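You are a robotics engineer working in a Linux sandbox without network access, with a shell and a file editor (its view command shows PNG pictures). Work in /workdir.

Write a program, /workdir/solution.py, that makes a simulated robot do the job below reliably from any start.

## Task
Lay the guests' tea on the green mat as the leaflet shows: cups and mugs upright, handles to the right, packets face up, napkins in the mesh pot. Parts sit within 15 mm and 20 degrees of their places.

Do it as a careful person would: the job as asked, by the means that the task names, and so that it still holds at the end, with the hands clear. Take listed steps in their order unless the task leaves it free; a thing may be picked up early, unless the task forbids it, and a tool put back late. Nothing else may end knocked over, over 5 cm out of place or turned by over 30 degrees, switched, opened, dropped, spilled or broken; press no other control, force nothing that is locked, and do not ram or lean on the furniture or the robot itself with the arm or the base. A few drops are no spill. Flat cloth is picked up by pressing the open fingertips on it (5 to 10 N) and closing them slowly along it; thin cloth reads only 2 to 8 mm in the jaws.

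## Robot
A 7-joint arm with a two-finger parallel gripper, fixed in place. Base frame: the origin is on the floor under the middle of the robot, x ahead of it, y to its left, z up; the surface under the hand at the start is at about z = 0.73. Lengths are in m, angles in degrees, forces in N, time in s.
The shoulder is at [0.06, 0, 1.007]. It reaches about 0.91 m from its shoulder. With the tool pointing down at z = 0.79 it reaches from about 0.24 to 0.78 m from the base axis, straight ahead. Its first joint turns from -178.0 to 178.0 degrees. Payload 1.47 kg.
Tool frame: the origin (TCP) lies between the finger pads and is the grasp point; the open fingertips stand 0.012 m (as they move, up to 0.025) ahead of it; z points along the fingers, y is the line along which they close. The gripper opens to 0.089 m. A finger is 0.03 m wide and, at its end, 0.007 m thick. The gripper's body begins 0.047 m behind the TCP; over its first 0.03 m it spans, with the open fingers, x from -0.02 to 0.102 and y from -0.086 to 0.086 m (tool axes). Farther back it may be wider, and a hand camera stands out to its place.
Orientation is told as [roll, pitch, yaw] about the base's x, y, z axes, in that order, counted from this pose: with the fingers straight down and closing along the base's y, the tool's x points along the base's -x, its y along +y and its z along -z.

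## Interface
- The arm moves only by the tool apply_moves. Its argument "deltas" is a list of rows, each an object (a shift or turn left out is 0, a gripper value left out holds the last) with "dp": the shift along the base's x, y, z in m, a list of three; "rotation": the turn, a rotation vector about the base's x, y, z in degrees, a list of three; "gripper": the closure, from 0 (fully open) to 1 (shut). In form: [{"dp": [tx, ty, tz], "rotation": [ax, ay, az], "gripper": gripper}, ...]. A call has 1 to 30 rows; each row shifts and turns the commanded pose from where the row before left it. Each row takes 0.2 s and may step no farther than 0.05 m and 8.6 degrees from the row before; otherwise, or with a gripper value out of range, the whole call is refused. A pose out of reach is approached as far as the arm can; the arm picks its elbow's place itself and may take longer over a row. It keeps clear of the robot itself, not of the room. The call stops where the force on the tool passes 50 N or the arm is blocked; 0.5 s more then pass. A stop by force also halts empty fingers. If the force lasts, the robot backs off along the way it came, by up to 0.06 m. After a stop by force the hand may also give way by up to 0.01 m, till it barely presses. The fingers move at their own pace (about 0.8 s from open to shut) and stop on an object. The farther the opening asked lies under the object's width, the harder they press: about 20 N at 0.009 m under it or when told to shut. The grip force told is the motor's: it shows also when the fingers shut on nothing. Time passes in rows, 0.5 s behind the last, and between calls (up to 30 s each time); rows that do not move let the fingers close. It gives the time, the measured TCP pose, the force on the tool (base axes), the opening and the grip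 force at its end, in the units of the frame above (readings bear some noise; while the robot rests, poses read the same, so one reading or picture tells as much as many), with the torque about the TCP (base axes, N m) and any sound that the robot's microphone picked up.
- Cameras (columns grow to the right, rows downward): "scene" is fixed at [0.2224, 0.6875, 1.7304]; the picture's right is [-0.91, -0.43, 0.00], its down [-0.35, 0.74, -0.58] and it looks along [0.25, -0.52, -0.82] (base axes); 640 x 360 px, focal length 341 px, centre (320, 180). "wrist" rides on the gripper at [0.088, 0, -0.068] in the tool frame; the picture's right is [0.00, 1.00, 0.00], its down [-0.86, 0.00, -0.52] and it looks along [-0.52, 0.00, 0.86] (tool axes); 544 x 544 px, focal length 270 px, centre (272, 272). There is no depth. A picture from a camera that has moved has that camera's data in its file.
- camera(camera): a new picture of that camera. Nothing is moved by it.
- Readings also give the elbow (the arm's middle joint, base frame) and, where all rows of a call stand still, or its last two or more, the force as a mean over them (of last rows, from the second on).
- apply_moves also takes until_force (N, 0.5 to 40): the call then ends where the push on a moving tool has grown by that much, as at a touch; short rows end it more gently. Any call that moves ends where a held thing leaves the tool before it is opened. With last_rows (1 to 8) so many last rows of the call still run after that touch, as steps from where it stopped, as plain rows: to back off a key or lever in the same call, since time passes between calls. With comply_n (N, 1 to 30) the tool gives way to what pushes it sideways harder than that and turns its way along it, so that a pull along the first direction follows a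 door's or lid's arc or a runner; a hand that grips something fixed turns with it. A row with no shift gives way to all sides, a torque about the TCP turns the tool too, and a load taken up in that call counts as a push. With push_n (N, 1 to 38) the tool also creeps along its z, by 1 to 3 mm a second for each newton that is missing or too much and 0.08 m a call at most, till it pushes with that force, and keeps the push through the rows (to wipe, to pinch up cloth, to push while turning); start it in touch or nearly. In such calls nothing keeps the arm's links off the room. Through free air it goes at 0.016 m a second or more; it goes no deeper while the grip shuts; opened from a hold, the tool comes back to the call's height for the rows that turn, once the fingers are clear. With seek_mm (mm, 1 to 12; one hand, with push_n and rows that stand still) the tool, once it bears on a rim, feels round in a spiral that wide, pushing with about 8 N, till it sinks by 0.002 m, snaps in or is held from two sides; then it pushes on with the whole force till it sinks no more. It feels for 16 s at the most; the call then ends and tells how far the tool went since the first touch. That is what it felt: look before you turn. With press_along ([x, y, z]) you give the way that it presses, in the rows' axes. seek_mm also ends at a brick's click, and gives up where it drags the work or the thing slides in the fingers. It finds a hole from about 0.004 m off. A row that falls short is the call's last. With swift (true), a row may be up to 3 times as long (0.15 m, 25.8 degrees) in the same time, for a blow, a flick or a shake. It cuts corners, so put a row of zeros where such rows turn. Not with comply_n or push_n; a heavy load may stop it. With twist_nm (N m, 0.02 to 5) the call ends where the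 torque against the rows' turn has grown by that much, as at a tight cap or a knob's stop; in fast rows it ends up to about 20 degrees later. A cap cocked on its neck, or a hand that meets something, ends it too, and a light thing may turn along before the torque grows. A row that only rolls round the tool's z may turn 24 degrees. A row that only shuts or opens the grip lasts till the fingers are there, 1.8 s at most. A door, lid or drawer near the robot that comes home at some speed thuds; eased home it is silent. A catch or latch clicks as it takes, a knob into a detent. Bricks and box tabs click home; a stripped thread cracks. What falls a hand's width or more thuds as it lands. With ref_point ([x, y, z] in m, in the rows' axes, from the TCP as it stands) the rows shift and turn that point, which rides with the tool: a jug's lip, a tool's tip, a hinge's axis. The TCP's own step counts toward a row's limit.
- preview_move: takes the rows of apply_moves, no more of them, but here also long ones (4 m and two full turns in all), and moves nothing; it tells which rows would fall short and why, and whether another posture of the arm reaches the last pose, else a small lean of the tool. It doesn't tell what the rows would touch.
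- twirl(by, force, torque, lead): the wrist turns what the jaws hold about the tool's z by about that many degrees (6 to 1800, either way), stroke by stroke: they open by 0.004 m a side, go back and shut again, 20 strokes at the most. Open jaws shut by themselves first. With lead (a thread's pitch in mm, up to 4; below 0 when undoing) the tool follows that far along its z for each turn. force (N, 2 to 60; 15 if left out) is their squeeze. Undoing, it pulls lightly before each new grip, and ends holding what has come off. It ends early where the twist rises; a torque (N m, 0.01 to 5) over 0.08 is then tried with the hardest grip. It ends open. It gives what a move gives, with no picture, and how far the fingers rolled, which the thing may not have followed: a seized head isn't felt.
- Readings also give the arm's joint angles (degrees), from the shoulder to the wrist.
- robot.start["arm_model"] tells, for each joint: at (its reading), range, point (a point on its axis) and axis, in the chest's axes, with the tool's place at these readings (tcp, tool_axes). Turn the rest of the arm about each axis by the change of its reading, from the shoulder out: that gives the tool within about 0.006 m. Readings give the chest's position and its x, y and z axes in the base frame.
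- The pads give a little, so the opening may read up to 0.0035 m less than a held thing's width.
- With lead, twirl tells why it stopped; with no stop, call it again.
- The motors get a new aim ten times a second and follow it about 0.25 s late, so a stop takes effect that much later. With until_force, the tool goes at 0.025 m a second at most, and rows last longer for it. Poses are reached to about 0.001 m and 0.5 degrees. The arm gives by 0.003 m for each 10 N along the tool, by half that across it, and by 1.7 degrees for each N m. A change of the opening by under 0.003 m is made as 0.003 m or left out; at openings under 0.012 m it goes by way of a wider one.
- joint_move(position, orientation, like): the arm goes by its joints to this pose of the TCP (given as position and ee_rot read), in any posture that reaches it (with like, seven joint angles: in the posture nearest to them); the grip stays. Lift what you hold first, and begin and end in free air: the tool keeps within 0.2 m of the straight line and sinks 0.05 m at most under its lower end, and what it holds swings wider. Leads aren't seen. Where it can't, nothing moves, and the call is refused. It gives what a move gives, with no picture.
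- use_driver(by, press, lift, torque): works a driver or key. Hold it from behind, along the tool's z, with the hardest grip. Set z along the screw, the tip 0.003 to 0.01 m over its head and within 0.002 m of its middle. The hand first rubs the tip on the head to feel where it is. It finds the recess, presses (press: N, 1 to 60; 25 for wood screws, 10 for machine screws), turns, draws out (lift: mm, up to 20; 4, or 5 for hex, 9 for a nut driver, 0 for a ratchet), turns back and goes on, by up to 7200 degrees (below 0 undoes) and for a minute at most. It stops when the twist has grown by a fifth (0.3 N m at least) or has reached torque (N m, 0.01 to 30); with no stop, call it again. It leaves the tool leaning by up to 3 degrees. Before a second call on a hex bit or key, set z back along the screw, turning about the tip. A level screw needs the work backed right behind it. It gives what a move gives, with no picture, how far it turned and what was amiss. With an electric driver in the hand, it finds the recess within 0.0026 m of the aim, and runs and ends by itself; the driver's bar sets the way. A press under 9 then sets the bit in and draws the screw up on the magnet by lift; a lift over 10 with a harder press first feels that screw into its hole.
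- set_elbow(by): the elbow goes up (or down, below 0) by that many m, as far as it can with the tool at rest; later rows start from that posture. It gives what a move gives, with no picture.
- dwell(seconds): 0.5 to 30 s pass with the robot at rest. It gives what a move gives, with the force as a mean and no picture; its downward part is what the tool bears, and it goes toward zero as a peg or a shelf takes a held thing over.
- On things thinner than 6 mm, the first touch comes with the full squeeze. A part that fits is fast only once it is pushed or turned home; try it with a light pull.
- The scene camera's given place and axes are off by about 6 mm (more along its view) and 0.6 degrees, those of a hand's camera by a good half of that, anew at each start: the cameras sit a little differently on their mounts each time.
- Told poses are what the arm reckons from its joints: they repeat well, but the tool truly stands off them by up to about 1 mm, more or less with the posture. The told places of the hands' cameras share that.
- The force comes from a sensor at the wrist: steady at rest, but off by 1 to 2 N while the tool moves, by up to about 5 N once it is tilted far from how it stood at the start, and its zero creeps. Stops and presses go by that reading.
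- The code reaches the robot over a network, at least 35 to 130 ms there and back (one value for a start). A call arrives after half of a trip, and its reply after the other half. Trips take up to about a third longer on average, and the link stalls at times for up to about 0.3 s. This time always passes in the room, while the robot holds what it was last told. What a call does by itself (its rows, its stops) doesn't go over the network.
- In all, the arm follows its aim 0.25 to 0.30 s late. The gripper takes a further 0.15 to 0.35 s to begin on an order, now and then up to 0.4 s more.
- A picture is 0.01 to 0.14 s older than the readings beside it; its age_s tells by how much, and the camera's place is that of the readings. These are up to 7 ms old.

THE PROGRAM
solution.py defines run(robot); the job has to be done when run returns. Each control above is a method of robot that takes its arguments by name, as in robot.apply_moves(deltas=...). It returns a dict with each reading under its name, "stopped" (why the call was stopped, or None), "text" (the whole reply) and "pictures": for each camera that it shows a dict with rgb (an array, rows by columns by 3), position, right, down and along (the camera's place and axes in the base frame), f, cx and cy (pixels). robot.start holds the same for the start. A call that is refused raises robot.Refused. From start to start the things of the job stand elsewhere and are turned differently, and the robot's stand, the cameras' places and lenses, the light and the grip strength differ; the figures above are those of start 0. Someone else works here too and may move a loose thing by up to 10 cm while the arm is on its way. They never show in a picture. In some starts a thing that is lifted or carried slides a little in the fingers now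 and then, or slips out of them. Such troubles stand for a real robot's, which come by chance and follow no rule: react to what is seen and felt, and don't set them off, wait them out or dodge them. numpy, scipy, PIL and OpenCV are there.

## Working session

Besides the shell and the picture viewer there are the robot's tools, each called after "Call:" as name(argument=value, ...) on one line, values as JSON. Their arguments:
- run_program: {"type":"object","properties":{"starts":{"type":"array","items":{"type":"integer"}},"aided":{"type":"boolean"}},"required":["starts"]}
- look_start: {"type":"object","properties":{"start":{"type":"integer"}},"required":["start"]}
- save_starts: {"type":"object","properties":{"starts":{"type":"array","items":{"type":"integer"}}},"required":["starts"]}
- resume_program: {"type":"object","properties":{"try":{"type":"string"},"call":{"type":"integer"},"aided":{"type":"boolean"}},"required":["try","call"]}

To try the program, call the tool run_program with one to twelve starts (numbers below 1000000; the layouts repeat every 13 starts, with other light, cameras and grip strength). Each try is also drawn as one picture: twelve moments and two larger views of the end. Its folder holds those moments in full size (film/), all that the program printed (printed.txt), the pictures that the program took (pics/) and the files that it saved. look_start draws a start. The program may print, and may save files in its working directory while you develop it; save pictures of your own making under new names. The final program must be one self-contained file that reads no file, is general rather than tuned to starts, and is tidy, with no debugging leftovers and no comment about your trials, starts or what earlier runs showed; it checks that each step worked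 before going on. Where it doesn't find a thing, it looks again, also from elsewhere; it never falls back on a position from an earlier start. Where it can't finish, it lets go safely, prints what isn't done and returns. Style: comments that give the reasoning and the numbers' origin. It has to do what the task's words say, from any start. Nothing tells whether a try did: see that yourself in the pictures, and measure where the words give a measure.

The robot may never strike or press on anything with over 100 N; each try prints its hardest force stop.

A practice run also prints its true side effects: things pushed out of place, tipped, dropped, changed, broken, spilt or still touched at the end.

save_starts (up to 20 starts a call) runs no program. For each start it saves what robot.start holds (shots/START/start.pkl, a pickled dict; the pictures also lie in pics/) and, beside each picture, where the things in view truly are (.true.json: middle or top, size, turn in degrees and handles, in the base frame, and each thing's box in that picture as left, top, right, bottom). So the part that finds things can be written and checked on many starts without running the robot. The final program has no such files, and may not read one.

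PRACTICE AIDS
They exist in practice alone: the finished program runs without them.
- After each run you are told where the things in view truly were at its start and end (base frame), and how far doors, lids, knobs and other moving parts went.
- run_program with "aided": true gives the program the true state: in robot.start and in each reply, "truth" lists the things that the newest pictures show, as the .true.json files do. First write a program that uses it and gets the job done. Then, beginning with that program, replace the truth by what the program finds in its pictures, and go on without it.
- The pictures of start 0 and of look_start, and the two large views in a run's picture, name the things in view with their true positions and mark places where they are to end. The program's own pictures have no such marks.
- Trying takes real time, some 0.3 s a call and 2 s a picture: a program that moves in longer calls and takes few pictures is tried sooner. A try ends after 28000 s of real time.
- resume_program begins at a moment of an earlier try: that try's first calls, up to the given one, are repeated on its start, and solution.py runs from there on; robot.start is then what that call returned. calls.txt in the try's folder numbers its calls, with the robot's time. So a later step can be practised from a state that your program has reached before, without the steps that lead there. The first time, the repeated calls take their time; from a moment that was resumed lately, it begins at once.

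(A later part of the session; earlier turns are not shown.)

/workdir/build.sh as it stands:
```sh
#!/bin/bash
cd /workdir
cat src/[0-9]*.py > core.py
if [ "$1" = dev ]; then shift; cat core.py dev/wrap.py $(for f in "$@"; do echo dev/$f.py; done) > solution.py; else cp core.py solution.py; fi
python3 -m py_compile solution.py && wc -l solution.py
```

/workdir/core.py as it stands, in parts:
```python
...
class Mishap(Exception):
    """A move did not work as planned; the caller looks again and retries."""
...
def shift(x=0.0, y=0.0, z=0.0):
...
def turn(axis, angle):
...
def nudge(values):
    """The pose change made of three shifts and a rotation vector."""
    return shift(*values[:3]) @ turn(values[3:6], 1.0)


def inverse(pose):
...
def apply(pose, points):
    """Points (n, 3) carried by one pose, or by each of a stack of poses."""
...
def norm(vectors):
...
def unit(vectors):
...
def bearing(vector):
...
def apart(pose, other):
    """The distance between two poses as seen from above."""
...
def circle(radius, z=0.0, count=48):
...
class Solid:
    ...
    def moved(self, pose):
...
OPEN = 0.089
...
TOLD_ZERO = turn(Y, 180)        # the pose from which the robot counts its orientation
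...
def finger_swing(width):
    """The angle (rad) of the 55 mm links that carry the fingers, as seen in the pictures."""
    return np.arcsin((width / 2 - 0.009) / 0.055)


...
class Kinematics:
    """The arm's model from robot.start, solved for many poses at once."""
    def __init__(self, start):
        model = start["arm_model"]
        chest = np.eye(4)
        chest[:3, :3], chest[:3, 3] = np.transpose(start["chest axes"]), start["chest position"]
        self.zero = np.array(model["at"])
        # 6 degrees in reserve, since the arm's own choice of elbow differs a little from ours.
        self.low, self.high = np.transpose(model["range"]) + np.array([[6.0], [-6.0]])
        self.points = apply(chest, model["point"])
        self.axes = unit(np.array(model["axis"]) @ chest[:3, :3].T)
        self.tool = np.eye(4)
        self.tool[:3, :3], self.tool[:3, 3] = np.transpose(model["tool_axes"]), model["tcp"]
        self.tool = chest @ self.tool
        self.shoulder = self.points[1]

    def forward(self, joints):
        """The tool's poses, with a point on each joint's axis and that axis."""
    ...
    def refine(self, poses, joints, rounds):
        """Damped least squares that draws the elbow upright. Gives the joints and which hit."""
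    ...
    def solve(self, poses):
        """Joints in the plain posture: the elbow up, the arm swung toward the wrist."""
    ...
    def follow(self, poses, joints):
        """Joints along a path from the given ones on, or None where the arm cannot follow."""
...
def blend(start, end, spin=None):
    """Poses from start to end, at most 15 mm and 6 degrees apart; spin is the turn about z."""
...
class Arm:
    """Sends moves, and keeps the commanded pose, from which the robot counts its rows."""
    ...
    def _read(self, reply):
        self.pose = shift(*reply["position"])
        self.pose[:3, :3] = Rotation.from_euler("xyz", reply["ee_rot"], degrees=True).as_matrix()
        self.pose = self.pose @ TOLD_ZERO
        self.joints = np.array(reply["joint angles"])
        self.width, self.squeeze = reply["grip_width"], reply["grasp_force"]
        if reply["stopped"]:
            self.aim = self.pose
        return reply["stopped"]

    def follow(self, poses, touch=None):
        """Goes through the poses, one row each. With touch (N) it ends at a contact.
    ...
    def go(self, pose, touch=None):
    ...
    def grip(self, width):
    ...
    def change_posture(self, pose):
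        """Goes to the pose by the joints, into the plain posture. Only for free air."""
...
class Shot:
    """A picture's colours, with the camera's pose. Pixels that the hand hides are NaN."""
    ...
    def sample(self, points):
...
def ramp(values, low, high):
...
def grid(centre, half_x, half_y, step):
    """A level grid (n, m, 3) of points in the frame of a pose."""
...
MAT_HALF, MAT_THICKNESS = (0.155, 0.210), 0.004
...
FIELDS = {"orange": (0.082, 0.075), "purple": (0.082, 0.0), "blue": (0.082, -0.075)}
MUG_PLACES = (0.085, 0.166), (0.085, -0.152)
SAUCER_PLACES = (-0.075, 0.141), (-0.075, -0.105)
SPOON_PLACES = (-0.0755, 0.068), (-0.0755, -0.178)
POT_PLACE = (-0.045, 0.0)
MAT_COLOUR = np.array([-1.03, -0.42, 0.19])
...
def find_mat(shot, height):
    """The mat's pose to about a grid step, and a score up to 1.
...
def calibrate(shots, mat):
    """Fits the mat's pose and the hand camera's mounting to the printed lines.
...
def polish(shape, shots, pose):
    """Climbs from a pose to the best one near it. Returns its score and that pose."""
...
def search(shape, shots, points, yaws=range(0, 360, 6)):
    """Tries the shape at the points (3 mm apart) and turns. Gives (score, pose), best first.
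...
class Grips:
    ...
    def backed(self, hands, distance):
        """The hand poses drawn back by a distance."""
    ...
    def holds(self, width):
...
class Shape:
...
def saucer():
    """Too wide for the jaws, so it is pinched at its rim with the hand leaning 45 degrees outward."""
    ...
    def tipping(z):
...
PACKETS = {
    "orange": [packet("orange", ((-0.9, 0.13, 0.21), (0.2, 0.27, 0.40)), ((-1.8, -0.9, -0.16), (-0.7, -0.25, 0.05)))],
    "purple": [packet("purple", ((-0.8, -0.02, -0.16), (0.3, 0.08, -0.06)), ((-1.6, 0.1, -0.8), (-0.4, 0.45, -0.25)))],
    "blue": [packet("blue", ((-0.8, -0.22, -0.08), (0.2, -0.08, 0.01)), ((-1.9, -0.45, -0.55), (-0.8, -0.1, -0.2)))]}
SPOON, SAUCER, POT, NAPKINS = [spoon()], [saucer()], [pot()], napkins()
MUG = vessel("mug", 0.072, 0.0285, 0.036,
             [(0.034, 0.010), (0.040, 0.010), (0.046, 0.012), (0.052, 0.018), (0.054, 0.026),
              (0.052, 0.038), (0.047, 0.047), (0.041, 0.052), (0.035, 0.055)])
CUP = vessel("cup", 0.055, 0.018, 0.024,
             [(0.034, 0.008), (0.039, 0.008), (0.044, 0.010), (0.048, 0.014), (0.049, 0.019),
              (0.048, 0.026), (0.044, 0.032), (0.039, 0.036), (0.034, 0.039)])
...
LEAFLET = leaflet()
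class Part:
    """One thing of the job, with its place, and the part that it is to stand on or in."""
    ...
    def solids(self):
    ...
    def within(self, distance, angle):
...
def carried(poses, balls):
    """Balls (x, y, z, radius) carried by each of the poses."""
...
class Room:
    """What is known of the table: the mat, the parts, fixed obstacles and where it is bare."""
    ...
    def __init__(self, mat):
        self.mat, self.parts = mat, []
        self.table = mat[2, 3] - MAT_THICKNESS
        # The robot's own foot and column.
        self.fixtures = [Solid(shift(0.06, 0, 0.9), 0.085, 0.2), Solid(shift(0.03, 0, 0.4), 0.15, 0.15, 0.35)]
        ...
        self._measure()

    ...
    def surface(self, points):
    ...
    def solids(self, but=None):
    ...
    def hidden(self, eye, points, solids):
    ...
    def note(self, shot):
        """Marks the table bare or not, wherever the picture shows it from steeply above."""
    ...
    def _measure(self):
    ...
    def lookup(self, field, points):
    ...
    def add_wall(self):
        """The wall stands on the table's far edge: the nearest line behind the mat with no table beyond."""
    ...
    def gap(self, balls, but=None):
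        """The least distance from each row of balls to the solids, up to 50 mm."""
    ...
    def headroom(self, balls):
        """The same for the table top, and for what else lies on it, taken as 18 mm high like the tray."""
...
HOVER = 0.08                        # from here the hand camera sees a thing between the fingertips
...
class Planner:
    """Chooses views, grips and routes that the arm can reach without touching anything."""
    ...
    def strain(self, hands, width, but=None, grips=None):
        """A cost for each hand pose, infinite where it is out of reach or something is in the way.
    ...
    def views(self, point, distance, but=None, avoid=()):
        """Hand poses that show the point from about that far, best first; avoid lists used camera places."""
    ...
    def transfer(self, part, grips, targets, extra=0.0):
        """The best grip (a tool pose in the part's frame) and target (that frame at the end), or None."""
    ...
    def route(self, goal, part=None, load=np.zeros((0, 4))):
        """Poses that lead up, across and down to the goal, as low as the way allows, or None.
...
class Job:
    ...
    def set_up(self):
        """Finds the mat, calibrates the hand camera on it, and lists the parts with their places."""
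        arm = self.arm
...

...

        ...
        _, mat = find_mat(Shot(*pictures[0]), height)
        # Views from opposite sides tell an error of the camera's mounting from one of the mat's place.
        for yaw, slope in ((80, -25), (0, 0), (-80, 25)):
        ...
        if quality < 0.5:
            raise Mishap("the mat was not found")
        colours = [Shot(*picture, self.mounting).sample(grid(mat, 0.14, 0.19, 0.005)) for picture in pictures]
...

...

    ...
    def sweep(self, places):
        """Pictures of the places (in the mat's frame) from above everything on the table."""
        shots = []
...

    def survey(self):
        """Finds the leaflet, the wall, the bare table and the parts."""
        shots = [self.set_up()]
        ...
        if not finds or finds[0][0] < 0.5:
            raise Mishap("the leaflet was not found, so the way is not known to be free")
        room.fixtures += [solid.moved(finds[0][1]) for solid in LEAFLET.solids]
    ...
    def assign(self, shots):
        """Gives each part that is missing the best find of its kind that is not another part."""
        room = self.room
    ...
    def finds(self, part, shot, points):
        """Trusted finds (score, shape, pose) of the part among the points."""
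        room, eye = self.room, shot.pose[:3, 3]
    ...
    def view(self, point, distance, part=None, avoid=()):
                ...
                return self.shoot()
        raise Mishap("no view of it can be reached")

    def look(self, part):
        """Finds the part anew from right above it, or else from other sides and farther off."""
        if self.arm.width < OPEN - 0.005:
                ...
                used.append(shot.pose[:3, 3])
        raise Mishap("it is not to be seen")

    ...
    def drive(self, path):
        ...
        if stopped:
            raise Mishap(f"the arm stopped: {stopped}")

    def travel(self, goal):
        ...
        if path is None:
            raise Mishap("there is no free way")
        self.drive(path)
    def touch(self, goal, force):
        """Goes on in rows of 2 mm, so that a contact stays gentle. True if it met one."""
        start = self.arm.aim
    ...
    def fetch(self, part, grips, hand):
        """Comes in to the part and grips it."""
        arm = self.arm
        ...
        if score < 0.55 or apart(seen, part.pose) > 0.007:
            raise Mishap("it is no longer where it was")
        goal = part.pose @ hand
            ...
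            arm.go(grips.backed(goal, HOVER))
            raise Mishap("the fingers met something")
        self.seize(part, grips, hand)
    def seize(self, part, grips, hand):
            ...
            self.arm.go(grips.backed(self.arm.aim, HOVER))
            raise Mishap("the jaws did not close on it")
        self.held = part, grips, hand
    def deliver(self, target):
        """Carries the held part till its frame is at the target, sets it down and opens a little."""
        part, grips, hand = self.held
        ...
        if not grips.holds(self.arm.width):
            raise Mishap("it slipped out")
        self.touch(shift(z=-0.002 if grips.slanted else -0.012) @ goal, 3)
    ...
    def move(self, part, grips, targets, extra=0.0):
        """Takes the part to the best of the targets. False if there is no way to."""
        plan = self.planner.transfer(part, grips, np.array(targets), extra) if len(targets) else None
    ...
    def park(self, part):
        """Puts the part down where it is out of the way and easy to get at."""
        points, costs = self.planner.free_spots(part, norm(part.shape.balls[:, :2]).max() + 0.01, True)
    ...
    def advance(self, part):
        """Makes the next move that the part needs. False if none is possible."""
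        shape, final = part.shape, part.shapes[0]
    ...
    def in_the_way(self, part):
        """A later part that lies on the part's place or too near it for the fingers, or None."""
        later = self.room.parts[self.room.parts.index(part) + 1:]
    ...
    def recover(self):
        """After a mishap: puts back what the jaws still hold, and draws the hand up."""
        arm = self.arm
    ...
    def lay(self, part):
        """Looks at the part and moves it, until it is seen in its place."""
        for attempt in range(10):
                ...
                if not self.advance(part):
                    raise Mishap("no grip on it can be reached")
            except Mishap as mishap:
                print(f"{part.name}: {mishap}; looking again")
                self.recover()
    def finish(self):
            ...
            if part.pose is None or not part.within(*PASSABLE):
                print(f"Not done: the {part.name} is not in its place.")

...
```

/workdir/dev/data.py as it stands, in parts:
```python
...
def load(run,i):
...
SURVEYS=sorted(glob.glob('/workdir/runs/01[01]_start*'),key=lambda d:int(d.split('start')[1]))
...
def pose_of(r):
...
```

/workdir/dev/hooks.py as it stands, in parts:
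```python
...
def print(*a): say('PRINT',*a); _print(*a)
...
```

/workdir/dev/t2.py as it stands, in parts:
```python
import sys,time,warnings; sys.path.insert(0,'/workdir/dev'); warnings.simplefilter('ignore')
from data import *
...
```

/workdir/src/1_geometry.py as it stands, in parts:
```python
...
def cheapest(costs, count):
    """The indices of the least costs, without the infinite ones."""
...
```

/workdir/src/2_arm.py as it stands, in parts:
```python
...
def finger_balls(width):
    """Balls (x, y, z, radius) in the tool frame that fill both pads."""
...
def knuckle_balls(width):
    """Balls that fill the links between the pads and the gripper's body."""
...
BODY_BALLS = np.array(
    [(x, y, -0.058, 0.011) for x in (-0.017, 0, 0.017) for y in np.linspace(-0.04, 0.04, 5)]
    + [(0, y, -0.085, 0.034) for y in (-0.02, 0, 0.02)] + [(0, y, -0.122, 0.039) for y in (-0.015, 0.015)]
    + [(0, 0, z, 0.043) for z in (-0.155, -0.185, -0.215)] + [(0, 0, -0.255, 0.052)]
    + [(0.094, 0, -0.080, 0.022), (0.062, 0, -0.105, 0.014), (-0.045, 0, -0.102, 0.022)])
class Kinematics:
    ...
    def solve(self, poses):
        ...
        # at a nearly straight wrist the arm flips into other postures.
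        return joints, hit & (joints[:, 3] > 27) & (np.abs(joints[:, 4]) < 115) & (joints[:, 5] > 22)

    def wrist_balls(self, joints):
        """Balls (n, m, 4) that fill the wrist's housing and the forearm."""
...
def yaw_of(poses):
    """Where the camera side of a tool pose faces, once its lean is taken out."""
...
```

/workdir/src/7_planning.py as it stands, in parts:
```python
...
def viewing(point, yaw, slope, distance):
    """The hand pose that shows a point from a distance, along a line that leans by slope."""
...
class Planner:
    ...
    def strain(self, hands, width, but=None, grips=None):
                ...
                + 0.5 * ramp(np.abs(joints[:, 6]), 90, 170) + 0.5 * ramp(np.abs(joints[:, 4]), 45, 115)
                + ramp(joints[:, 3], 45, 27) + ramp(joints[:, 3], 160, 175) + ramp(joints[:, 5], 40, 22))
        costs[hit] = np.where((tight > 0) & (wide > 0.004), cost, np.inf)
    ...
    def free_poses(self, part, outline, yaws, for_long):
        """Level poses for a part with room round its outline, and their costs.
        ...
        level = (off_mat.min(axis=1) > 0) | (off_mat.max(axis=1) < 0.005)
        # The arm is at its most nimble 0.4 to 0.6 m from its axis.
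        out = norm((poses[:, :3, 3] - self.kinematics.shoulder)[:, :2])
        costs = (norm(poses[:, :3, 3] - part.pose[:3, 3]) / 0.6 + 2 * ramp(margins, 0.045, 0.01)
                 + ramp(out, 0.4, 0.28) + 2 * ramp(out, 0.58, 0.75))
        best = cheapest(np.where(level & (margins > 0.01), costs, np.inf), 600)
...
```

```bash
cd /workdir && cat > src/8_job.py <<'E'

# ---------------------------------------------------------------------------- the job

TRUSTED = 0.72                      # right finds score 0.8 and more, wrong ones under 0.7
GOOD = 0.006, 8                     # under half of what the task allows, to leave room for our own error
PASSABLE = 0.012, 16


class Job:
    def __init__(self, robot):
        self.robot, self.arm = robot, Arm(robot)
        self.mounting, self.tint = np.eye(4), 0.0
        self.room = self.planner = self.home = None
        self.held = None            # (part, grips, hand pose in its frame) while the jaws hold it

    # ---- looking

    def picture(self):
        return self.robot.camera(camera="wrist")["pictures"]["wrist"], self.arm.pose, self.arm.width

    def shoot(self):
        return Shot(*self.picture(), self.mounting, self.tint)

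    def set_up(self):
        """Finds the mat, calibrates the hand camera on it, and lists the parts with their places."""
        arm = self.arm
        height = 0.73 + MAT_THICKNESS
        _, mat = find_mat(Shot(self.robot.start["pictures"]["scene"]), height)
        # Nothing on the table is higher than the leaflet's 0.27 m.
        arm.go(shift(z=max(0, height + 0.35 - arm.pose[2, 3])) @ arm.pose)
        heading = bearing(mat[:, 0])
        self.home = viewing(mat[:3, 3], heading, 0, 0.4)
        arm.change_posture(self.home)
        pictures = [self.picture()]
        _, mat = find_mat(Shot(*pictures[0]), height)
        # Views from opposite sides tell an error of the camera's mounting from one of the mat's place.
        for yaw, slope in ((80, -25), (0, 0), (-80, 25)):
            arm.go(viewing((mat @ shift(-0.02))[:3, 3], heading + yaw, slope, 0.27))
            pictures.append(self.picture())
        mat, self.mounting, quality = calibrate([Shot(*picture) for picture in pictures], mat)
        if quality < 0.5:
            raise Mishap("the mat was not found")
        colours = [Shot(*picture, self.mounting).sample(grid(mat, 0.14, 0.19, 0.005)) for picture in pictures]
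        self.tint = np.nanmedian(colours, axis=(0, 1, 2)) - MAT_COLOUR
        self.room = Room(mat)
        self.planner = Planner(arm, self.room)
        return Shot(*pictures[0], self.mounting, self.tint)

    def sweep(self, places):
        """Pictures of the places (in the mat's frame) from above everything on the table."""
        shots = []
        for place in places:
            point = (self.room.mat @ shift(*place))[:3, 3]
            yaw = bearing(point - self.arm.kinematics.shoulder)
            for slope in (0, 10, 20, 30, 40):
                hand = viewing(point, yaw, slope, 0.4 / np.cos(np.radians(slope)))
                if np.isfinite(self.planner.strain(hand[None], OPEN)[0]):
                    self.arm.go(shift(z=max(0, hand[2, 3] - self.arm.aim[2, 3])) @ self.arm.aim)
                    self.travel(hand)
                    shots.append(self.shoot())
                    break
        return shots

    def survey(self):
        """Finds the leaflet, the wall, the bare table and the parts."""
        shots = [self.set_up()]
        shots += self.sweep([(0, -0.36), (0.3, -0.36), (0.28, 0), (0.3, 0.4), (0, 0.4)])
        self.map_room(shots)

    def map_room(self, shots):
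        room = self.room
        heading = bearing(room.mat[:, 0])
        finds = search(LEAFLET, shots, room.cells.reshape(-1, 3), heading + np.arange(-45, 46, 1.5))
        if not finds or finds[0][0] < 0.5:
            raise Mishap("the leaflet was not found, so the way is not known to be free")
        room.fixtures += [solid.moved(finds[0][1]) for solid in LEAFLET.solids]
        for shot in shots:
            room.note(shot)
        room.add_wall()
        self.assign(shots)

    def assign(self, shots):
        """Gives each part that is missing the best find of its kind that is not another part."""
        room = self.room
        points = room.cells[ndimage.binary_dilation(room.top, iterations=3)]
        points = points[norm(points - self.arm.kinematics.shoulder) < 1.0]
        for _, twins in itertools.groupby([part for part in room.parts if part.pose is None], lambda part: part.name):
            twins = list(twins)
            finds = sorted((find for shot in shots for find in self.finds(twins[0], shot, points)),
                           key=lambda find: -find[0])
            chosen = []
            for _, shape, pose in finds:
                if len(chosen) < len(twins) and all(apart(pose, other) > 0.02 for _, other in chosen):
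                    chosen.append((shape, pose))
            for part, find in zip(twins, sorted(chosen, key=lambda find: apart(find[1], room.mat))):
                part.shape, part.pose = find

    def finds(self, part, shot, points):
        """Trusted finds (score, shape, pose) of the part among the points."""
        room, eye = self.room, shot.pose[:3, 3]
        points = points[unit(eye - points)[:, 2] > 0.6]
        points = points[~room.hidden(eye, points, room.fixtures)]
        points[:, 2] = room.surface(points)
        if part.base is not None and part.base.pose is not None:
            points[norm((points - part.base.pose[:3, 3])[:, :2]) < 0.025, 2] = part.target()[2, 3]
        twins = [other for other in room.parts if other.name == part.name and other is not part and other.pose is not None]
        return [(score, shape, pose) for shape in part.shapes[:2] for score, pose in search(shape, [shot], points)
                if score > TRUSTED and all(apart(pose, twin.pose) > 0.015 for twin in twins)]

    def view(self, point, distance, part=None, avoid=()):
        for hand in self.planner.views(point, distance, part, avoid):
            path = self.planner.route(hand)
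            if path is not None:
                self.drive(path)
                return self.shoot()
        raise Mishap("no view of it can be reached")

    def look(self, part):
        """Finds the part anew from right above it, or else from other sides and farther off."""
        if self.arm.width < OPEN - 0.005:
            self.arm.grip(OPEN)
        used = []
        for distance in (0.25, 0.25, 0.3, 0.36, 0.42):
            aimed = part.pose
            shot = self.view(aimed[:3, 3] + part.shape.height / 2 * Z, distance, part, used)
            points = grid(aimed, 0.55 * distance, 0.55 * distance, 0.003).reshape(-1, 3)
            finds = self.finds(part, shot, points)
            if finds:
                _, part.shape, part.pose = max(finds, key=lambda find: find[0] - 0.3 * apart(find[2], aimed))
                self.room.note(shot)
                if apart(part.pose, aimed) < 0.04:
                    return
            else:
                used.append(shot.pose[:3, 3])
        raise Mishap("it is not to be seen")

    def still_there(self, part, shot):
        score, seen = polish(part.shape, [shot], part.pose)
        return score > 0.5 and apart(seen, part.pose) < 0.009

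    # ---- moving

    def drive(self, path):
        stopped = self.arm.follow(path)
        if stopped:
            raise Mishap(f"the arm stopped: {stopped}")

    def travel(self, goal):
        path = self.planner.route(goal, self.held)
        if path is None:
            raise Mishap("there is no free way")
        self.drive(path)

    def touch(self, goal, force):
        """Goes on in rows of 2 mm, so that a contact stays gentle. True if it met one."""
        start = self.arm.aim
        way = goal[:3, 3] - start[:3, 3]
        parts = np.linspace(0, 1, int(norm(way) / 0.002) + 2)[1:]
        return bool(self.arm.follow([shift(*part * way) @ start for part in parts], force))

    def fetch(self, part, grips, hand):
        """Comes in to the part and grips it."""
        arm = self.arm
        goal = part.pose @ hand
        self.travel(grips.backed(goal, HOVER))
        # Someone may have moved it while the arm was on its way.
        if not self.still_there(part, self.shoot()):
            raise Mishap("it is no longer where it was")
        arm.grip(grips.opening)
        if grips.feel:
            blocked = arm.go(grips.backed(goal, 0.018), 4)
            if not blocked and self.touch(grips.backed(goal, -0.005), 2):
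                arm.go(grips.backed(arm.aim, 0.0007))
        else:
            blocked = arm.go(grips.backed(goal, 0.012), 4) or self.touch(goal, 4)
            blocked = blocked and norm((arm.pose - goal)[:3, 3]) > 0.004
        if blocked:
            arm.go(grips.backed(goal, HOVER))
            raise Mishap("the fingers met something")
        self.seize(part, grips, hand)

    def seize(self, part, grips, hand):
        # 15 mm under its width gives the full squeeze.
        self.arm.grip(max(0, grips.width - 0.015))
        if not grips.holds(self.arm.width):
            self.arm.grip(grips.opening)
            self.arm.go(grips.backed(self.arm.aim, HOVER))
            raise Mishap("the jaws did not close on it")
        self.held = part, grips, hand

    def deliver(self, target):
        """Carries the held part till its frame is at the target, sets it down and opens a little."""
        part, grips, hand = self.held
        goal = target @ hand
        self.travel(shift(z=LANDING) @ goal)
        if not grips.holds(self.arm.width):
            raise Mishap("it slipped out")
        if not self.arm.go(shift(z=0.012) @ goal, 3):
            self.touch(shift(z=-0.002 if grips.slanted else -0.012) @ goal, 3)
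        self.arm.grip(grips.release)
        self.held = None

    def move(self, part, grips, targets, extra=0.0):
        """Takes the part to the best of the targets. False if there is no way to."""
        plan = self.planner.transfer(part, grips, np.array(targets), extra) if len(targets) else None
        if plan is None:
            return False
        hand, target = plan
        part.tried.append(hand)
        self.fetch(part, grips, hand)
        self.deliver(target)
        part.pose, part.tried = target, []
        # A cup is tipped twice. In between, the open jaws stay round it so that it cannot roll off.
        while part.shape.tipping and grips is part.shape.tipping[0]:
            _, quarter, part.shape = part.shape.tipping
            part.pose = part.pose @ inverse(quarter)
            if part.shape.tipping:
                grips, quarter, _ = part.shape.tipping
                self.drive(blend(self.arm.aim, part.pose @ grips.hands[0]))
                self.seize(part, grips, grips.hands[0])
                target = part.pose @ turn(Z, 180) @ quarter
                self.deliver(target)
                part.pose = target
        self.drive(blend(self.arm.aim, grips.backed(self.arm.aim, 0.06)))
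        return True

    def stations(self, part):
        """Free poses where a cup can be tipped, with their costs."""
        poses, costs = self.planner.free_poses(part, circle(0.048, 0, 12), range(0, 360, 30), False)
        grips, quarter, _ = part.shapes[1].tipping
        leaning = grips.hands[0], quarter @ grips.hands[0]
        for hand in (*leaning, *blend(*leaning)[3::4]):
            costs = costs + self.planner.strain(poses @ hand, grips.opening, part, grips) / 2
            best = cheapest(costs, len(costs))
            poses, costs = poses[best], costs[best]
        return poses[:30], costs[:30]

    def park(self, part):
        """Puts the part down where it is out of the way and easy to get at."""
        poses, costs = self.planner.free_poses(part, part.shape.balls[:, :3], range(0, 360, 45), True)
        return self.move(part, part.shape.grips, poses[:80], costs[:80])

    def advance(self, part):
        """Makes the next move that the part needs. False if none is possible."""
        shape, final = part.shape, part.shapes[0]
        targets = [part.target() @ turn(Z, yaw) for yaw in range(0, 360, final.period)]
        if shape is final:
            return self.move(part, shape.grips, targets) or self.park(part)
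        grips, quarter, _ = shape.tipping
        if part.shapes is NAPKINS:
            # Either end may come up.
            for _ in range(2):
                if self.move(part, grips, [target @ quarter for target in targets]):
                    return True
                part.pose = part.pose @ turn(Z, 180)
            return self.park(part)
        stations, costs = self.stations(part)
        return self.move(part, grips, stations @ quarter, costs) or self.move(part, shape.grips, stations, costs)

    def in_the_way(self, part):
        """A later part that lies on the part's place or too near it for the fingers, or None."""
        later = self.room.parts[self.room.parts.index(part) + 1:]
        outline = apply(part.target(), part.shapes[0].balls[:, :3])
        for other in later:
            if other.pose is not None and not other.within(*PASSABLE):
                points = apply(other.pose, other.shape.balls[:, :3])
                if min([solid.distance(outline).min() for solid in other.solids()]
                       + [solid.moved(part.target()).distance(points).min() for solid in part.shapes[0].solids]) < 0.018:
                    return other
        return None

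    def recover(self):
        """After a mishap: puts back what the jaws still hold, and draws the hand up."""
        arm = self.arm
        if self.held:
            part, grips, hand = self.held
            if grips.holds(arm.width):
                try:
                    self.deliver(part.pose)
                except Mishap:
                    self.touch(shift(z=self.room.table - arm.aim[2, 3]) @ arm.aim, 3)
            else:
                below = arm.pose @ inverse(hand)
                part.pose = shift(*below[:2, 3], self.room.table) @ turn(Z, bearing(below[:, 0]))
            arm.grip(grips.release)
            self.held = None
            arm.go(grips.backed(arm.aim, 0.06), 6)
        if abs(arm.joints[2]) > 45 or abs(arm.joints[4]) > 130 or arm.joints[5] < 10:
            # The arm has slipped into a twisted posture. High over the mat there is room to undo that.
            arm.go(shift(z=max(0, (self.home - arm.aim)[2, 3])) @ arm.aim)
            arm.go(shift(*(self.home - arm.aim)[:3, 3]) @ arm.aim)
            arm.change_posture(self.home)

    def lay(self, part):
        """Looks at the part and moves it, until it is seen in its place."""
        for attempt in range(12):
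            try:
                obstacle = self.in_the_way(part)
                if obstacle is not None:
                    self.look(obstacle)
                    if self.in_the_way(part) is obstacle and self.park(obstacle):
                        self.look(obstacle)
                        continue
                self.look(part)
                if part.within(*(GOOD if attempt < 7 else PASSABLE)):
                    return
                if not self.advance(part):
                    raise Mishap("no grip on it can be reached")
            except Mishap as mishap:
                print(f"{part.name}: {mishap}; looking again")
                self.recover()

    def finish(self):
        self.survey()
        for part in self.room.parts:
            if part.pose is not None:
                self.lay(part)
        self.arm.grip(OPEN)
        self.view(self.room.mat[:3, 3], 0.4)
        for part in self.room.parts:
            if part.pose is None or not part.within(*PASSABLE):
                print(f"Not done: the {part.name} is not in its place.")


def run(robot):
    Job(robot).finish()
E
python3 - <<'E'
p='/workdir/src/5_things.py'; s=open(p).read()
s+='''

def setting(mat):
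    """The parts in the order of the leaflet's steps."""
    def at(place, yaw=0):
        return mat @ shift(*place) @ turn(Z, yaw)

    # Of two alike, the place farther from where they wait comes first, so none is carried over its twin.
    saucers = [Part(SAUCER, at(place)) for place in SAUCER_PLACES]
    pot = Part(POT, at(POT_PLACE))
    return ([Part(PACKETS[colour], at(place)) for colour, place in FIELDS.items()]
            + [Part(MUG, at(place, -90)) for place in MUG_PLACES[::-1]] + saucers
            + [Part(CUP, saucer.place @ turn(Z, -90), saucer) for saucer in saucers[::-1]]
            + [Part(SPOON, at(place)) for place in SPOON_PLACES[::-1]] + [pot, Part(NAPKINS, pot.place, pot)])
'''
open(p,'w').write(s)
p='/workdir/src/6_room.py'; s=open(p).read()
s=s.replace("self.mat, self.parts = mat, []","self.mat, self.parts = mat, setting(mat)")
open(p,'w').write(s)
E
cat > dev/mock.py <<'E'
# kinematic mock: python3 dev/mock.py [-v] [-j seed] layouts...
import sys,time,warnings,os,copy; sys.path.insert(0,'/workdir/dev'); warnings.simplefilter('ignore')
from data import *
import core
class Fake:
    Refused=RuntimeError
    def __init__(s,st):
        s.start=st; s.K=Kinematics(st); s.q=np.array(st['joint angles'],float); s.aim=pose_of(st); s.w=OPEN; s.obj=0; s.rows=s.calls=0; s.min6=99; s.max3=0
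    def rep(s):
        s.calls+=1; p=s.K.forward(s.q[None])[0][0]
        return {'position':p[:3,3].tolist(),'ee_rot':Rotation.from_matrix((p@inverse(TOLD_ZERO))[:3,:3]).as_euler('xyz',degrees=True).tolist(),'joint angles':s.q.tolist(),'grip_width':s.w,'grasp_force':0,'stopped':None}
    def step(s):
        for _ in range(4):
            t,p,a=s.K.forward(s.q[None]); t,p,a=t[0],p[0],a[0]
            e=np.r_[s.aim[:3,3]-t[:3,3],.25*Rotation.from_matrix(s.aim[:3,:3]@t[:3,:3].T).as_rotvec()]
            J=np.hstack([np.cross(a,t[:3,3]-p),.25*a]).T
            s.q=np.clip(s.q+np.degrees(J.T@np.linalg.solve(J@J.T+1e-5*np.eye(6),e)),s.K.low-6,s.K.high+6)
        s.min6=min(s.min6,s.q[5]); s.max3=max(s.max3,abs(s.q[2]))
    def apply_moves(s,deltas,until_force=None):
        assert 1<=len(deltas)<=30
        for r in deltas:
            s.rows+=1
            if 'gripper' in r: s.w=max(OPEN*(1-r['gripper']),s.obj); continue
            assert norm(np.array(r['dp']))<.05 and norm(np.array(r['rotation']))<8.6,r
            a=turn(r['rotation'],1.)@s.aim; a[:3,3]=s.aim[:3,3]+r['dp']; s.aim=a; s.step()
        return s.rep()
    def set_elbow(s,by): s.q=s.K.refine(s.aim[None],s.q[None],12)[0][0]; return s.rep()
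    def joint_move(s,position,orientation,like):
        s.aim=pose_of({'position':position,'ee_rot':orientation}); s.q=s.K.refine(s.aim[None],np.array([like]),12)[0][0]; return s.rep()
V='-v' in sys.argv
def uv(j,p): q=inverse(j.room.mat)@p; return '(%.2f %.2f %.0f)'%(*q[:2,3],bearing(q[:,0]) if abs(q[2,0])<.5 else bearing(-q[:,2]))
class Mock(Job):
    def survey(s):
        c='/tmp/room_%s.pkl'%s.d[-2:]
        mat,S=survey(s.d,[0,4,5,6,7,8])
        s.room=Room(mat); s.planner=Planner(s.arm,s.room); s.home=viewing(mat[:3,3],bearing(mat[:,0]),0,.4); s.arm.change_posture(s.home)
        r=s.room
        if os.path.exists(c):
            r.fixtures,r.bare,ps=pickle.load(open(c,'rb')); r._measure()
            for p,(i,q) in zip(r.parts,ps): p.shape,p.pose=p.shapes[i],q
        else:
            s.real=True; s.map_room(S); s.real=False
            pickle.dump((r.fixtures,r.bare,[(p.shapes.index(p.shape),p.pose) for p in r.parts]),open(c,'wb'))
        s.log=[]; s.pics=0
        if s.rng is not None:
            for p in r.parts:
                if s.rng.random()<.5: s.jump(p)
    def jump(s,p):
        r=s.room
        for _ in range(50):
            a=s.rng.uniform(0,360); d=s.rng.uniform(.04,.1); q=shift(*(d*turn(Z,a)[:3,0]))@p.pose@turn(Z,s.rng.uniform(-25,25))
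            pts=apply(q,p.shape.balls[:,:3])
            if min(x.distance(pts).min() for x in r.solids(p))>.01 and r.lookup(r.top.astype(float),pts).min()>.9 and norm(q[:2,3])<.8 and (p.name in('cup','mug') or r.lookup(r.free,pts).min()>0): s.wipe(p); p.pose=q; return
    def wipe(s,p):
        r=s.room
        if p.name not in('cup','mug'):
            r.bare=r.bare|(r.top&(np.min([x.distance(r.cells+.004*Z) for x in p.solids()],0)<.03+p.shape.height*.4)&(r.uncluttered>-.035)); r._measure()
    real=False
    def shoot(s): s.pics+=1
    def finds(s,part,shot,points):
        if s.real: return Job.finds(s,part,shot,points)
        return [(1,part.shape,part.pose)]
    def still_there(s,*a): return True
    def seize(s,part,grips,hand):
        s.robot.obj=grips.width; Job.seize(s,part,grips,hand); s.robot.obj=0; s.wipe(part)
        q=s.arm.joints
        s.log.append('%s%d %s lean%.0f'%(part.name[:6],part.shapes.index(part.shape),uv(s,part.pose),np.degrees(np.arccos(-hand[2,2])))+(' q%s'%q.round().astype(int).tolist() if V else ''))
    def deliver(s,t):
        Job.deliver(s,t); s.log[-1]+=' -> '+uv(s,t)+(' q%s'%s.arm.joints.round().astype(int).tolist() if V else '')
_note=Room.note; Room.note=lambda s,shot: shot is None or _note(s,shot)
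def one(d,seed=None):
    msgs=[]; core.print=lambda *a:msgs.append(' '.join(a))
    f=Fake(start(d)); j=Mock(f); j.d=d; j.rng=None if seed is None else np.random.default_rng(seed*100+int(d[-2:])); t=time.time()
    try: j.finish()
    except Mishap as e: msgs.append('FATAL %s'%e)
    from collections import Counter
    print('L%d seed %s grips %d pics %d rows %d calls %d min6 %.0f max3 %.0f t %.0f'%(int(d[-2:])%13,seed,len(j.log),j.pics,f.rows,f.calls,f.min6,f.max3,time.time()-t),dict(Counter(msgs)),[p.name+uv(j,p.pose) for p in j.room.parts if not p.within(*PASSABLE)],flush=True)
    if V: print('\n'.join('   '+l for l in j.log))
    return j
if __name__=='__main__':
    a=[x for x in sys.argv[1:] if x!='-v']; seed=None
    if a and a[0]=='-j': seed=int(a[1]); a=a[2:]
    for d in SURVEYS:
        if not a or str(int(d[-2:])%13) in a: one(d,seed)
E
./build.sh dev hooks && python3 dev/mock.py -v 3
```

```text
1500 solution.py
L3 seed None grips 27 pics 61 rows 3667 calls 501 min6 15 max3 55 t 46 {} []
   spoon0 (0.07 0.13 -125) lean0 q[4, 19, 10, 133, -7, 28, -36] -> (-0.14 0.57 -90) q[56, 42, 13, 96, -13, 43, -15]
   orange0 (0.08 -0.35 -0) lean0 q[-29, 38, -12, 102, 11, 41, -47] -> (0.08 0.07 0) q[9, 21, -1, 132, 1, 27, 7]
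   purple0 (0.06 -0.44 5) lean0 q[-40, 43, -10, 92, 10, 46, -59] -> (0.08 0.00 0) q[-2, 18, 0, 136, 0, 25, -2]
   blue p0 (0.07 -0.27 1) lean0 q[-22, 32, -11, 112, 10, 37, -40] -> (0.08 -0.07 0) q[-4, 23, -7, 128, 6, 29, -15]
   mug1 (0.02 0.33 180) lean0 q[26, 23, 13, 122, -8, 36, -135] -> (0.06 -0.34 -120) q[-23, 34, -19, 108, 16, 41, 69]
   mug1 (0.06 -0.34 -120) lean30 q[-50, 39, -1, 96, 33, 61, 49] -> (0.04 -0.37 -120) q[-8, 48, -14, 99, -55, 65, 141]
   mug2 (0.06 -0.34 -120) lean30 q[-65, 41, 17, 97, 21, 56, 56] -> (0.04 -0.37 -120) q[-9, 47, -12, 99, -56, 66, 141]
   mug0 (0.06 -0.34 60) lean0 q[-50, 31, 11, 108, -9, 41, -95] -> (0.09 -0.15 -90) q[-15, 21, -5, 126, 3, 33, 67]
   mug1 (0.01 0.43 -169) lean0 q[38, 32, 10, 107, -8, 42, 42] -> (0.05 -0.39 -150) q[-33, 38, -13, 100, 11, 44, -81]
   mug1 (0.05 -0.39 -150) lean30 q[-46, 36, -8, 103, 49, 49, 62] -> (0.02 -0.41 -150) q[-20, 72, -11, 52, -37, 95, 133]
   mug2 (0.05 -0.39 -150) lean30 q[-73, 39, 23, 105, 26, 39, 75] -> (0.03 -0.40 -150) q[-20, 71, -10, 52, -37, 96, 133]
   mug0 (0.05 -0.39 30) lean0 q[-48, 36, 5, 100, -4, 45, 109] -> (0.09 0.17 -90) q[1, 21, 17, 127, -11, 33, -64]
   saucer0 (-0.08 -0.25 -0) lean45 q[-29, 52, -13, 80, 2, 94, 78] -> (-0.08 0.14 -45) q[-9, 14, -3, 144, 50, 57, 112]
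   saucer0 (-0.11 -0.42 -0) lean45 q[-28, 32, -9, 117, -52, 54, 50] -> (-0.08 -0.11 30) q[-1, 15, 13, 144, -51, 60, 70]
   cup1 (-0.09 0.32 -179) lean30 q[43, 10, 9, 147, -83, 24, -51] -> (0.01 -0.40 -150) q[-14, 67, -21, 65, -29, 87, 133]
   cup2 (0.03 -0.39 -150) lean30 q[-66, 35, 13, 107, 35, 42, 67] -> (0.01 -0.40 -150) q[-21, 66, -9, 64, -39, 91, 137]
   cup0 (0.03 -0.39 30) lean15 q[-49, 37, 10, 98, -26, 53, -54] -> (-0.08 -0.11 -90) q[-40, 1, 12, 153, 23, 35, 41]
   cup1 (-0.10 0.42 -169) lean0 q[48, 22, 8, 125, -6, 33, 49] -> (0.03 -0.39 -150) q[-34, 36, -13, 104, 12, 41, -83]
   cup1 (0.03 -0.39 -150) lean30 q[-48, 35, -8, 106, 50, 48, 59] -> (0.01 -0.40 -150) q[-20, 66, -11, 64, -38, 90, 136]
   cup2 (0.03 -0.39 -150) lean30 q[-74, 36, 22, 108, 28, 39, 71] -> (0.01 -0.40 -150) q[-21, 65, -8, 64, -39, 91, 137]
   cup0 (0.03 -0.39 30) lean15 q[-59, 33, 10, 108, 15, 38, 88] -> (-0.08 0.14 -90) q[13, 1, 16, 153, -24, 36, -40]
   spoon0 (-0.14 0.57 -90) lean15 q[78, 41, -10, 101, 27, 27, 138] -> (-0.08 -0.18 0) q[-22, 8, -11, 148, -11, 37, -24]
   spoon0 (0.24 0.36 -116) lean0 q[24, 62, 10, 59, -10, 60, -31] -> (0.13 -0.29 -135) q[-27, 39, -6, 101, 6, 40, -81]
   spoon0 (0.13 -0.29 -135) lean15 q[-22, 39, -12, 100, 34, 43, 78] -> (-0.08 0.07 0) q[1, 1, 9, 158, 4, 36, 6]
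   pot0 (0.15 0.29 -0) lean0 q[18, 33, 12, 100, -9, 48, 94] -> (-0.04 0.00 0) q[-2, -8, -1, 159, 0, 29, 57]
   napkin1 (0.23 -0.32 63) lean0 q[-23, 60, -11, 60, 11, 60, 82] -> (0.10 -0.32 90) q[-29, 39, -7, 102, 7, 40, 50]
   napkin1 (0.10 -0.32 90) lean25 q[-14, 30, -13, 118, -38, 26, 99] -> (-0.05 0.00 180) q[-8, 42, 8, 93, -4, 111, 2]
```

```bash
cd /workdir && python3 - <<'E'
p='src/2_arm.py'; s=open(p).read()
s=s.replace("(joints[:, 5] > 22)","(joints[:, 5] > 20)"); open(p,'w').write(s)
p='src/7_planning.py'; s=open(p).read()
s=s.replace("ramp(joints[:, 5], 40, 22))","ramp(joints[:, 5], 28, 20))").replace("+ ramp(out, 0.4, 0.28) + 2 * ramp(out, 0.58, 0.75))","+ 0.5 * ramp(out, 0.36, 0.24) + 2 * ramp(out, 0.58, 0.75))").replace("most nimble 0.4 to 0.6 m","most nimble 0.36 to 0.58 m")
open(p,'w').write(s)
E
./build.sh dev hooks; export OMP_NUM_THREADS=1 OPENBLAS_NUM_THREADS=1; (python3 dev/mock.py 0 1 2 3 4 5 6 > /tmp/a.txt 2>&1 & python3 dev/mock.py 7 8 9 10 11 12 > /tmp/b.txt 2>&1; wait); cat /tmp/a.txt /tmp/b.txt | cut -c1-400
```

```text
1500 solution.py
Still running in the background as job /tmp/bash_jobs.1000/39258c1074be (pid 3094).
```

```bash
cat /tmp/a.txt /tmp/b.txt | cut -c1-400
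```

```text
L0 seed None grips 26 pics 59 rows 3296 calls 447 min6 17 max3 66 t 45 {} []
L1 seed None grips 24 pics 66 rows 3160 calls 428 min6 17 max3 59 t 135 {'spoon: no grip on it can be reached; looking again': 12, 'Not done: the spoon is not in its place.': 1} ['spoon(0.36 0.24 166)']
L2 seed None grips 23 pics 64 rows 3125 calls 426 min6 1 max3 53 t 330 {'spoon: no grip on it can be reached; looking again': 12, 'Not done: the spoon is not in its place.': 1} ['spoon(0.31 0.33 -177)']
L3 seed None grips 26 pics 59 rows 3435 calls 470 min6 15 max3 53 t 29 {} []
L4 seed None grips 46 pics 109 rows 4823 calls 711 min6 17 max3 53 t 91 {'pot: no grip on it can be reached; looking again': 12, 'Not done: the spoon is not in its place.': 1, 'Not done: the pot is not in its place.': 1, 'Not done: the napkins is not in its place.': 1} ['spoon(-0.09 0.02 180)', 'pot(0.34 0.28 -0)', 'napkins(0.15 -0.32 135)']
L5 seed None grips 26 pics 59 rows 3342 calls 461 min6 17 max3 52 t 44 {} []
L7 seed None grips 23 pics 63 rows 3037 calls 429 min6 23 max3 52 t 47 {'spoon: no grip on it can be reached; looking again': 12, 'Not done: the spoon is not in its place.': 1} ['spoon(0.17 0.48 -38)']
L8 seed None grips 23 pics 63 rows 2963 calls 405 min6 19 max3 44 t 47 {'spoon: no grip on it can be reached; looking again': 12, 'Not done: the spoon is not in its place.': 1} ['spoon(0.21 0.37 -81)']
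L9 seed None grips 22 pics 73 rows 2863 calls 394 min6 12 max3 49 t 62 {'saucer: no grip on it can be reached; looking again': 12, 'spoon: no grip on it can be reached; looking again': 12, 'Not done: the saucer is not in its place.': 1, 'Not done: the spoon is not in its place.': 1} ['saucer(-0.08 -0.27 -45)', 'spoon(0.29 0.34 -111)']
L10 seed None grips 26 pics 59 rows 3394 calls 474 min6 20 max3 115 t 43 {} []
L11 seed None grips 34 pics 73 rows 3883 calls 559 min6 23 max3 53 t 165 {'spoon: there is no free way; looking again': 12, 'Not done: the spoon is not in its place.': 1} ['spoon(0.32 0.35 -126)']
L12 seed None grips 24 pics 55 rows 3234 calls 443 min6 17 max3 55 t 42 {} []
```

```bash
kill -- -$(cat /tmp/bash_jobs.1000/39258c1074be/pid); cd /workdir && cat > dev/why.py <<'E'
import sys; sys.path.insert(0,'/workdir/dev')
from mock import *
def prep(L,upto):
    d=[d for d in SURVEYS if int(d[-2:])%13==L][0]; j=Mock(Fake(start(d))); j.d=d; j.rng=None; j.survey()
    for p in j.room.parts[:upto]: j.wipe(p); p.shape=p.shapes[0]; p.pose=p.target()
    return j
def why(j,p,g=None,pose=None):
    g=g or p.shape.grips; H=(p.pose if pose is None else pose)@g.hands; K=j.arm.kinematics; r=j.room
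    q,hit=K.solve(H); q2,hit2=K.solve(g.backed(H,HOVER))
    f=carried(H,np.vstack([finger_balls(g.opening),knuckle_balls(g.opening)])); b=np.hstack([carried(H,BODY_BALLS),K.wrist_balls(q)])
    c=j.planner.strain(H,g.opening,p,g); gf=r.gap(f,p); gb=r.gap(b,p); fl=r.headroom(b)[0]
    print(p.name,uv(j,p.pose),'base',p.pose[:2,3].round(3),'reach',hit.sum(),'hover',(hit&hit2).sum(),'finite',np.isfinite(c).sum(),'of',len(H))
    for i in np.flatnonzero(hit)[np.argsort(c[hit],kind='stable')][:int(os.environ.get('N',6))]:
        print('  ',g.hands[i][:3,3].round(3),'yaw %.0f dir %s'%(yaw_of(g.hands[i]),H[i][:3,2].round(2)),q[i].round().astype(int),hit2[i],'f %.3f b %.3f fl %.3f c %.2f'%(gf[i],gb[i],fl[i],c[i]))
if __name__=='__main__':
    for a in sys.argv[1:]:
        L,i=map(int,a.split(':')); j=prep(L,i); print('L',L,end=' '); why(j,j.room.parts[i])
E
export OMP_NUM_THREADS=1; python3 dev/why.py 1:10 2:10 4:11 6:10 7:10 8:10 9:10 11:10 9:5
```

```text
L 1 spoon (0.36 0.24 166) base [0.786 0.279] reach 22 hover 22 finite 6 of 70
   [-0.03  -0.     0.029] yaw 180 dir [ 0.48 -0.12 -0.87] [ 25  73  -4  45 -22  40  53] True f 0.034 b 0.008 fl 0.060 c 2.39
   [-0.03   0.     0.029] yaw -0 dir [ 0.48 -0.12 -0.87] [  25   73   -4   45  -22   40 -127] True f 0.034 b 0.008 fl 0.029 c 2.62
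   [-0.02  -0.     0.029] yaw 180 dir [ 0.48 -0.12 -0.87] [ 26  70  -5  51 -23  38  55] True f 0.031 b 0.009 fl 0.060 c 2.66
   [-0.02   0.     0.029] yaw -0 dir [ 0.48 -0.12 -0.87] [  26   70   -5   51  -23   38 -125] True f 0.031 b 0.009 fl 0.029 c 2.87
   [-0.024 -0.     0.028] yaw 180 dir [ 0.69 -0.17 -0.71] [ 31  67 -13  62 -47  24  82] True f 0.029 b 0.011 fl 0.046 c 3.11
   [ 0.022 -0.     0.028] yaw 180 dir [ 0.69 -0.17 -0.71] [ 35  59 -14  75 -56  22  94] True f 0.004 b 0.014 fl 0.046 c 3.74
L 2 spoon (0.31 0.33 -177) base [0.732 0.415] reach 10 hover 10 finite 9 of 70
   [-0.008 -0.     0.029] yaw 180 dir [ 0.5   0.03 -0.87] [ 36  69  -5  53 -21  34  48] True f 0.036 b 0.024 fl 0.060 c 0.37
   [-0.02  -0.     0.029] yaw 180 dir [ 0.5   0.03 -0.87] [ 36  73  -4  46 -19  37  45] True f 0.045 b 0.023 fl 0.060 c 0.39
   [ 0.004 -0.     0.029] yaw 180 dir [ 0.5   0.03 -0.87] [ 37  66  -5  59 -22  31  50] True f 0.028 b 0.023 fl 0.060 c 0.41
   [ 0.016 -0.     0.029] yaw 180 dir [ 0.5   0.03 -0.87] [ 38  63  -6  64 -23  29  52] True f 0.022 b 0.022 fl 0.060 c 0.45
   [-0.02   0.     0.029] yaw -0 dir [ 0.5   0.03 -0.87] [  36   73   -4   46  -19   37 -135] True f 0.045 b 0.023 fl 0.029 c 0.67
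   [-0.03  -0.     0.029] yaw 180 dir [ 0.5   0.03 -0.87] [ 35  78  -4  37 -18  41  43] True f 0.050 b 0.024 fl 0.060 c 0.83
L 4 pot (0.34 0.28 -0) base [0.767 0.422] reach 2 hover 2 finite 0 of 72
   [0.    0.    0.073] yaw 20 dir [ 0.47  0.17 -0.87] [33 70 -2 46 -8 35 18] True f 0.025 b 0.013 fl 0.104 c inf
   [0.    0.    0.073] yaw 40 dir [ 0.38  0.32 -0.87] [ 29  70   1  46   7  35 -15] True f 0.003 b -0.004 fl 0.104 c inf
L 6 spoon (-0.07 0.48 -173) base [0.45  0.566] reach 40 hover 40 finite 35 of 70
   [ 0.004 -0.     0.025] yaw 180 dir [ 0. -0. -1.] [56 58  0 63  0 58 49] True f 0.050 b 0.050 fl 0.072 c 0.00
   [ 0.01  -0.     0.028] yaw 180 dir [ 0.26  0.03 -0.97] [ 60  50  -2  81 -16  40  63] True f 0.050 b 0.050 fl 0.068 c 0.00
   [ 0.016 -0.     0.029] yaw 180 dir [ 0.5   0.06 -0.87] [ 66  47  -6  90 -40  31  88] True f 0.050 b 0.050 fl 0.060 c 0.00
   [-0.008 -0.     0.025] yaw 180 dir [ 0. -0. -1.] [55 61  0 59  0 60 48] True f 0.050 b 0.050 fl 0.072 c 0.00
   [-0.002 -0.     0.028] yaw 180 dir [ 0.26  0.03 -0.97] [ 60  51  -2  79 -15  41  62] True f 0.050 b 0.050 fl 0.068 c 0.00
   [ 0.004 -0.     0.029] yaw 180 dir [ 0.5   0.06 -0.87] [ 65  48  -6  88 -39  31  86] True f 0.050 b 0.050 fl 0.060 c 0.00
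L 7 spoon (0.17 0.48 -38) base [0.597 0.519] reach 0 hover 0 finite 0 of 70
L 8 spoon (0.21 0.37 -81) base [0.682 0.455] reach 12 hover 12 finite 0 of 70
   [0.016 0.    0.029] yaw -0 dir [-0.08  0.49 -0.87] [27 78  4 33 28 63 95] True f -0.014 b -0.027 fl 0.029 c inf
   [0.022 0.    0.028] yaw -0 dir [-0.12  0.7  -0.71] [22 74  5 44 46 59 80] True f -0.029 b -0.031 fl -0.004 c inf
   [ 0.016 -0.     0.029] yaw 180 dir [-0.08  0.49 -0.87] [ 27  78   4  33  28  63 -85] True f -0.014 b -0.027 fl 0.060 c inf
   [ 0.022 -0.     0.028] yaw 180 dir [-0.12  0.7  -0.71] [  22   74    5   44   46   59 -100] True f -0.029 b -0.031 fl 0.046 c inf
   [0.01  0.    0.028] yaw -0 dir [-0.12  0.7  -0.71] [23 76  5 41 46 59 81] True f -0.022 b -0.032 fl -0.004 c inf
   [ 0.01  -0.     0.028] yaw 180 dir [-0.12  0.7  -0.71] [ 23  76   5  41  46  59 -99] True f -0.022 b -0.032 fl 0.046 c inf
L 9 spoon (0.29 0.34 -111) base [0.316 0.77 ] reach 10 hover 10 finite 0 of 70
   [0.016 0.    0.029] yaw -0 dir [-0.21  0.46 -0.87] [ 65  79   4  33  24  51 118] True f 0.050 b -0.005 fl 0.029 c inf
   [0.022 0.    0.028] yaw -0 dir [-0.29  0.64 -0.71] [60 70  9 55 48 36 92] True f 0.046 b -0.032 fl -0.004 c inf
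   [ 0.016 -0.     0.029] yaw 180 dir [-0.21  0.46 -0.87] [ 65  79   4  33  24  51 -62] True f 0.050 b -0.005 fl 0.060 c inf
   [ 0.022 -0.     0.028] yaw 180 dir [-0.29  0.64 -0.71] [ 60  70   9  54  48  36 -88] True f 0.046 b -0.032 fl 0.046 c inf
   [0.01  0.    0.028] yaw -0 dir [-0.29  0.64 -0.71] [61 73  9 50 46 37 95] True f 0.050 b -0.023 fl -0.004 c inf
   [ 0.01  -0.     0.028] yaw 180 dir [-0.29  0.64 -0.71] [ 61  73   9  50  46  37 -85] True f 0.050 b -0.023 fl 0.046 c inf
L 11 spoon (0.14 0.48 75) base [0.563 0.416] reach 40 hover 40 finite 30 of 70
   [0.004 0.    0.025] yaw 0 dir [ 0. -0. -1.] [ 40  51   0  76   0  52 -36] True f 0.050 b 0.050 fl 0.072 c 2.00
   [-0.002  0.     0.028] yaw 0 dir [ 0.07  0.25 -0.97] [ 36  43   2  94  15  31 -50] True f 0.050 b 0.050 fl 0.068 c 2.00
   [-0.008  0.     0.025] yaw 0 dir [ 0. -0. -1.] [ 39  49   0  80   0  51 -36] True f 0.050 b 0.050 fl 0.072 c 2.00
   [-0.002  0.     0.028] yaw -0 dir [-0.07 -0.25 -0.97] [ 43  64  -1  51  -8  78 -31] True f 0.050 b 0.050 fl 0.059 c 2.00
   [-0.014  0.     0.028] yaw 0 dir [ 0.07  0.25 -0.97] [ 35  42   2  97  15  30 -51] True f 0.050 b 0.050 fl 0.068 c 2.00
   [-0.02   0.     0.025] yaw 0 dir [ 0. -0. -1.] [ 39  47   0  84   0  49 -37] True f 0.050 b 0.050 fl 0.072 c 2.00
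L 9 saucer (-0.08 -0.27 -45) base [0.487 0.081] reach 36 hover 28 finite 20 of 48
   [0.061 0.016 0.03 ] yaw -75 dir [-0.68 -0.18 -0.71] [ 12  62   0  59  -2 104  88] False f 0.050 b 0.046 fl 0.032 c 0.00
   [0.054 0.031 0.03 ] yaw -60 dir [-0.61 -0.35 -0.71] [ 18  60   0  63  -9 101  79] False f 0.050 b 0.042 fl 0.032 c 0.00
   [ 0.063 -0.     0.03 ] yaw 90 dir [-0.71  0.   -0.71] [  7  61   0  60   5 103 -84] False f 0.045 b 0.038 fl 0.032 c 0.34
   [0.063 0.    0.03 ] yaw -90 dir [-0.71 -0.   -0.71] [  7  61   0  60   5 103  96] False f 0.045 b 0.038 fl 0.032 c 0.38
   [0.061 0.016 0.03 ] yaw 105 dir [-0.68 -0.18 -0.71] [ 12  62   0  59  -2 104 -92] False f 0.050 b 0.022 fl 0.032 c 0.45
   [0.044 0.044 0.03 ] yaw -45 dir [-0.5  -0.5  -0.71] [ 23  55  -1  73 -15  95  72] True f 0.050 b 0.020 fl 0.032 c 0.56
```

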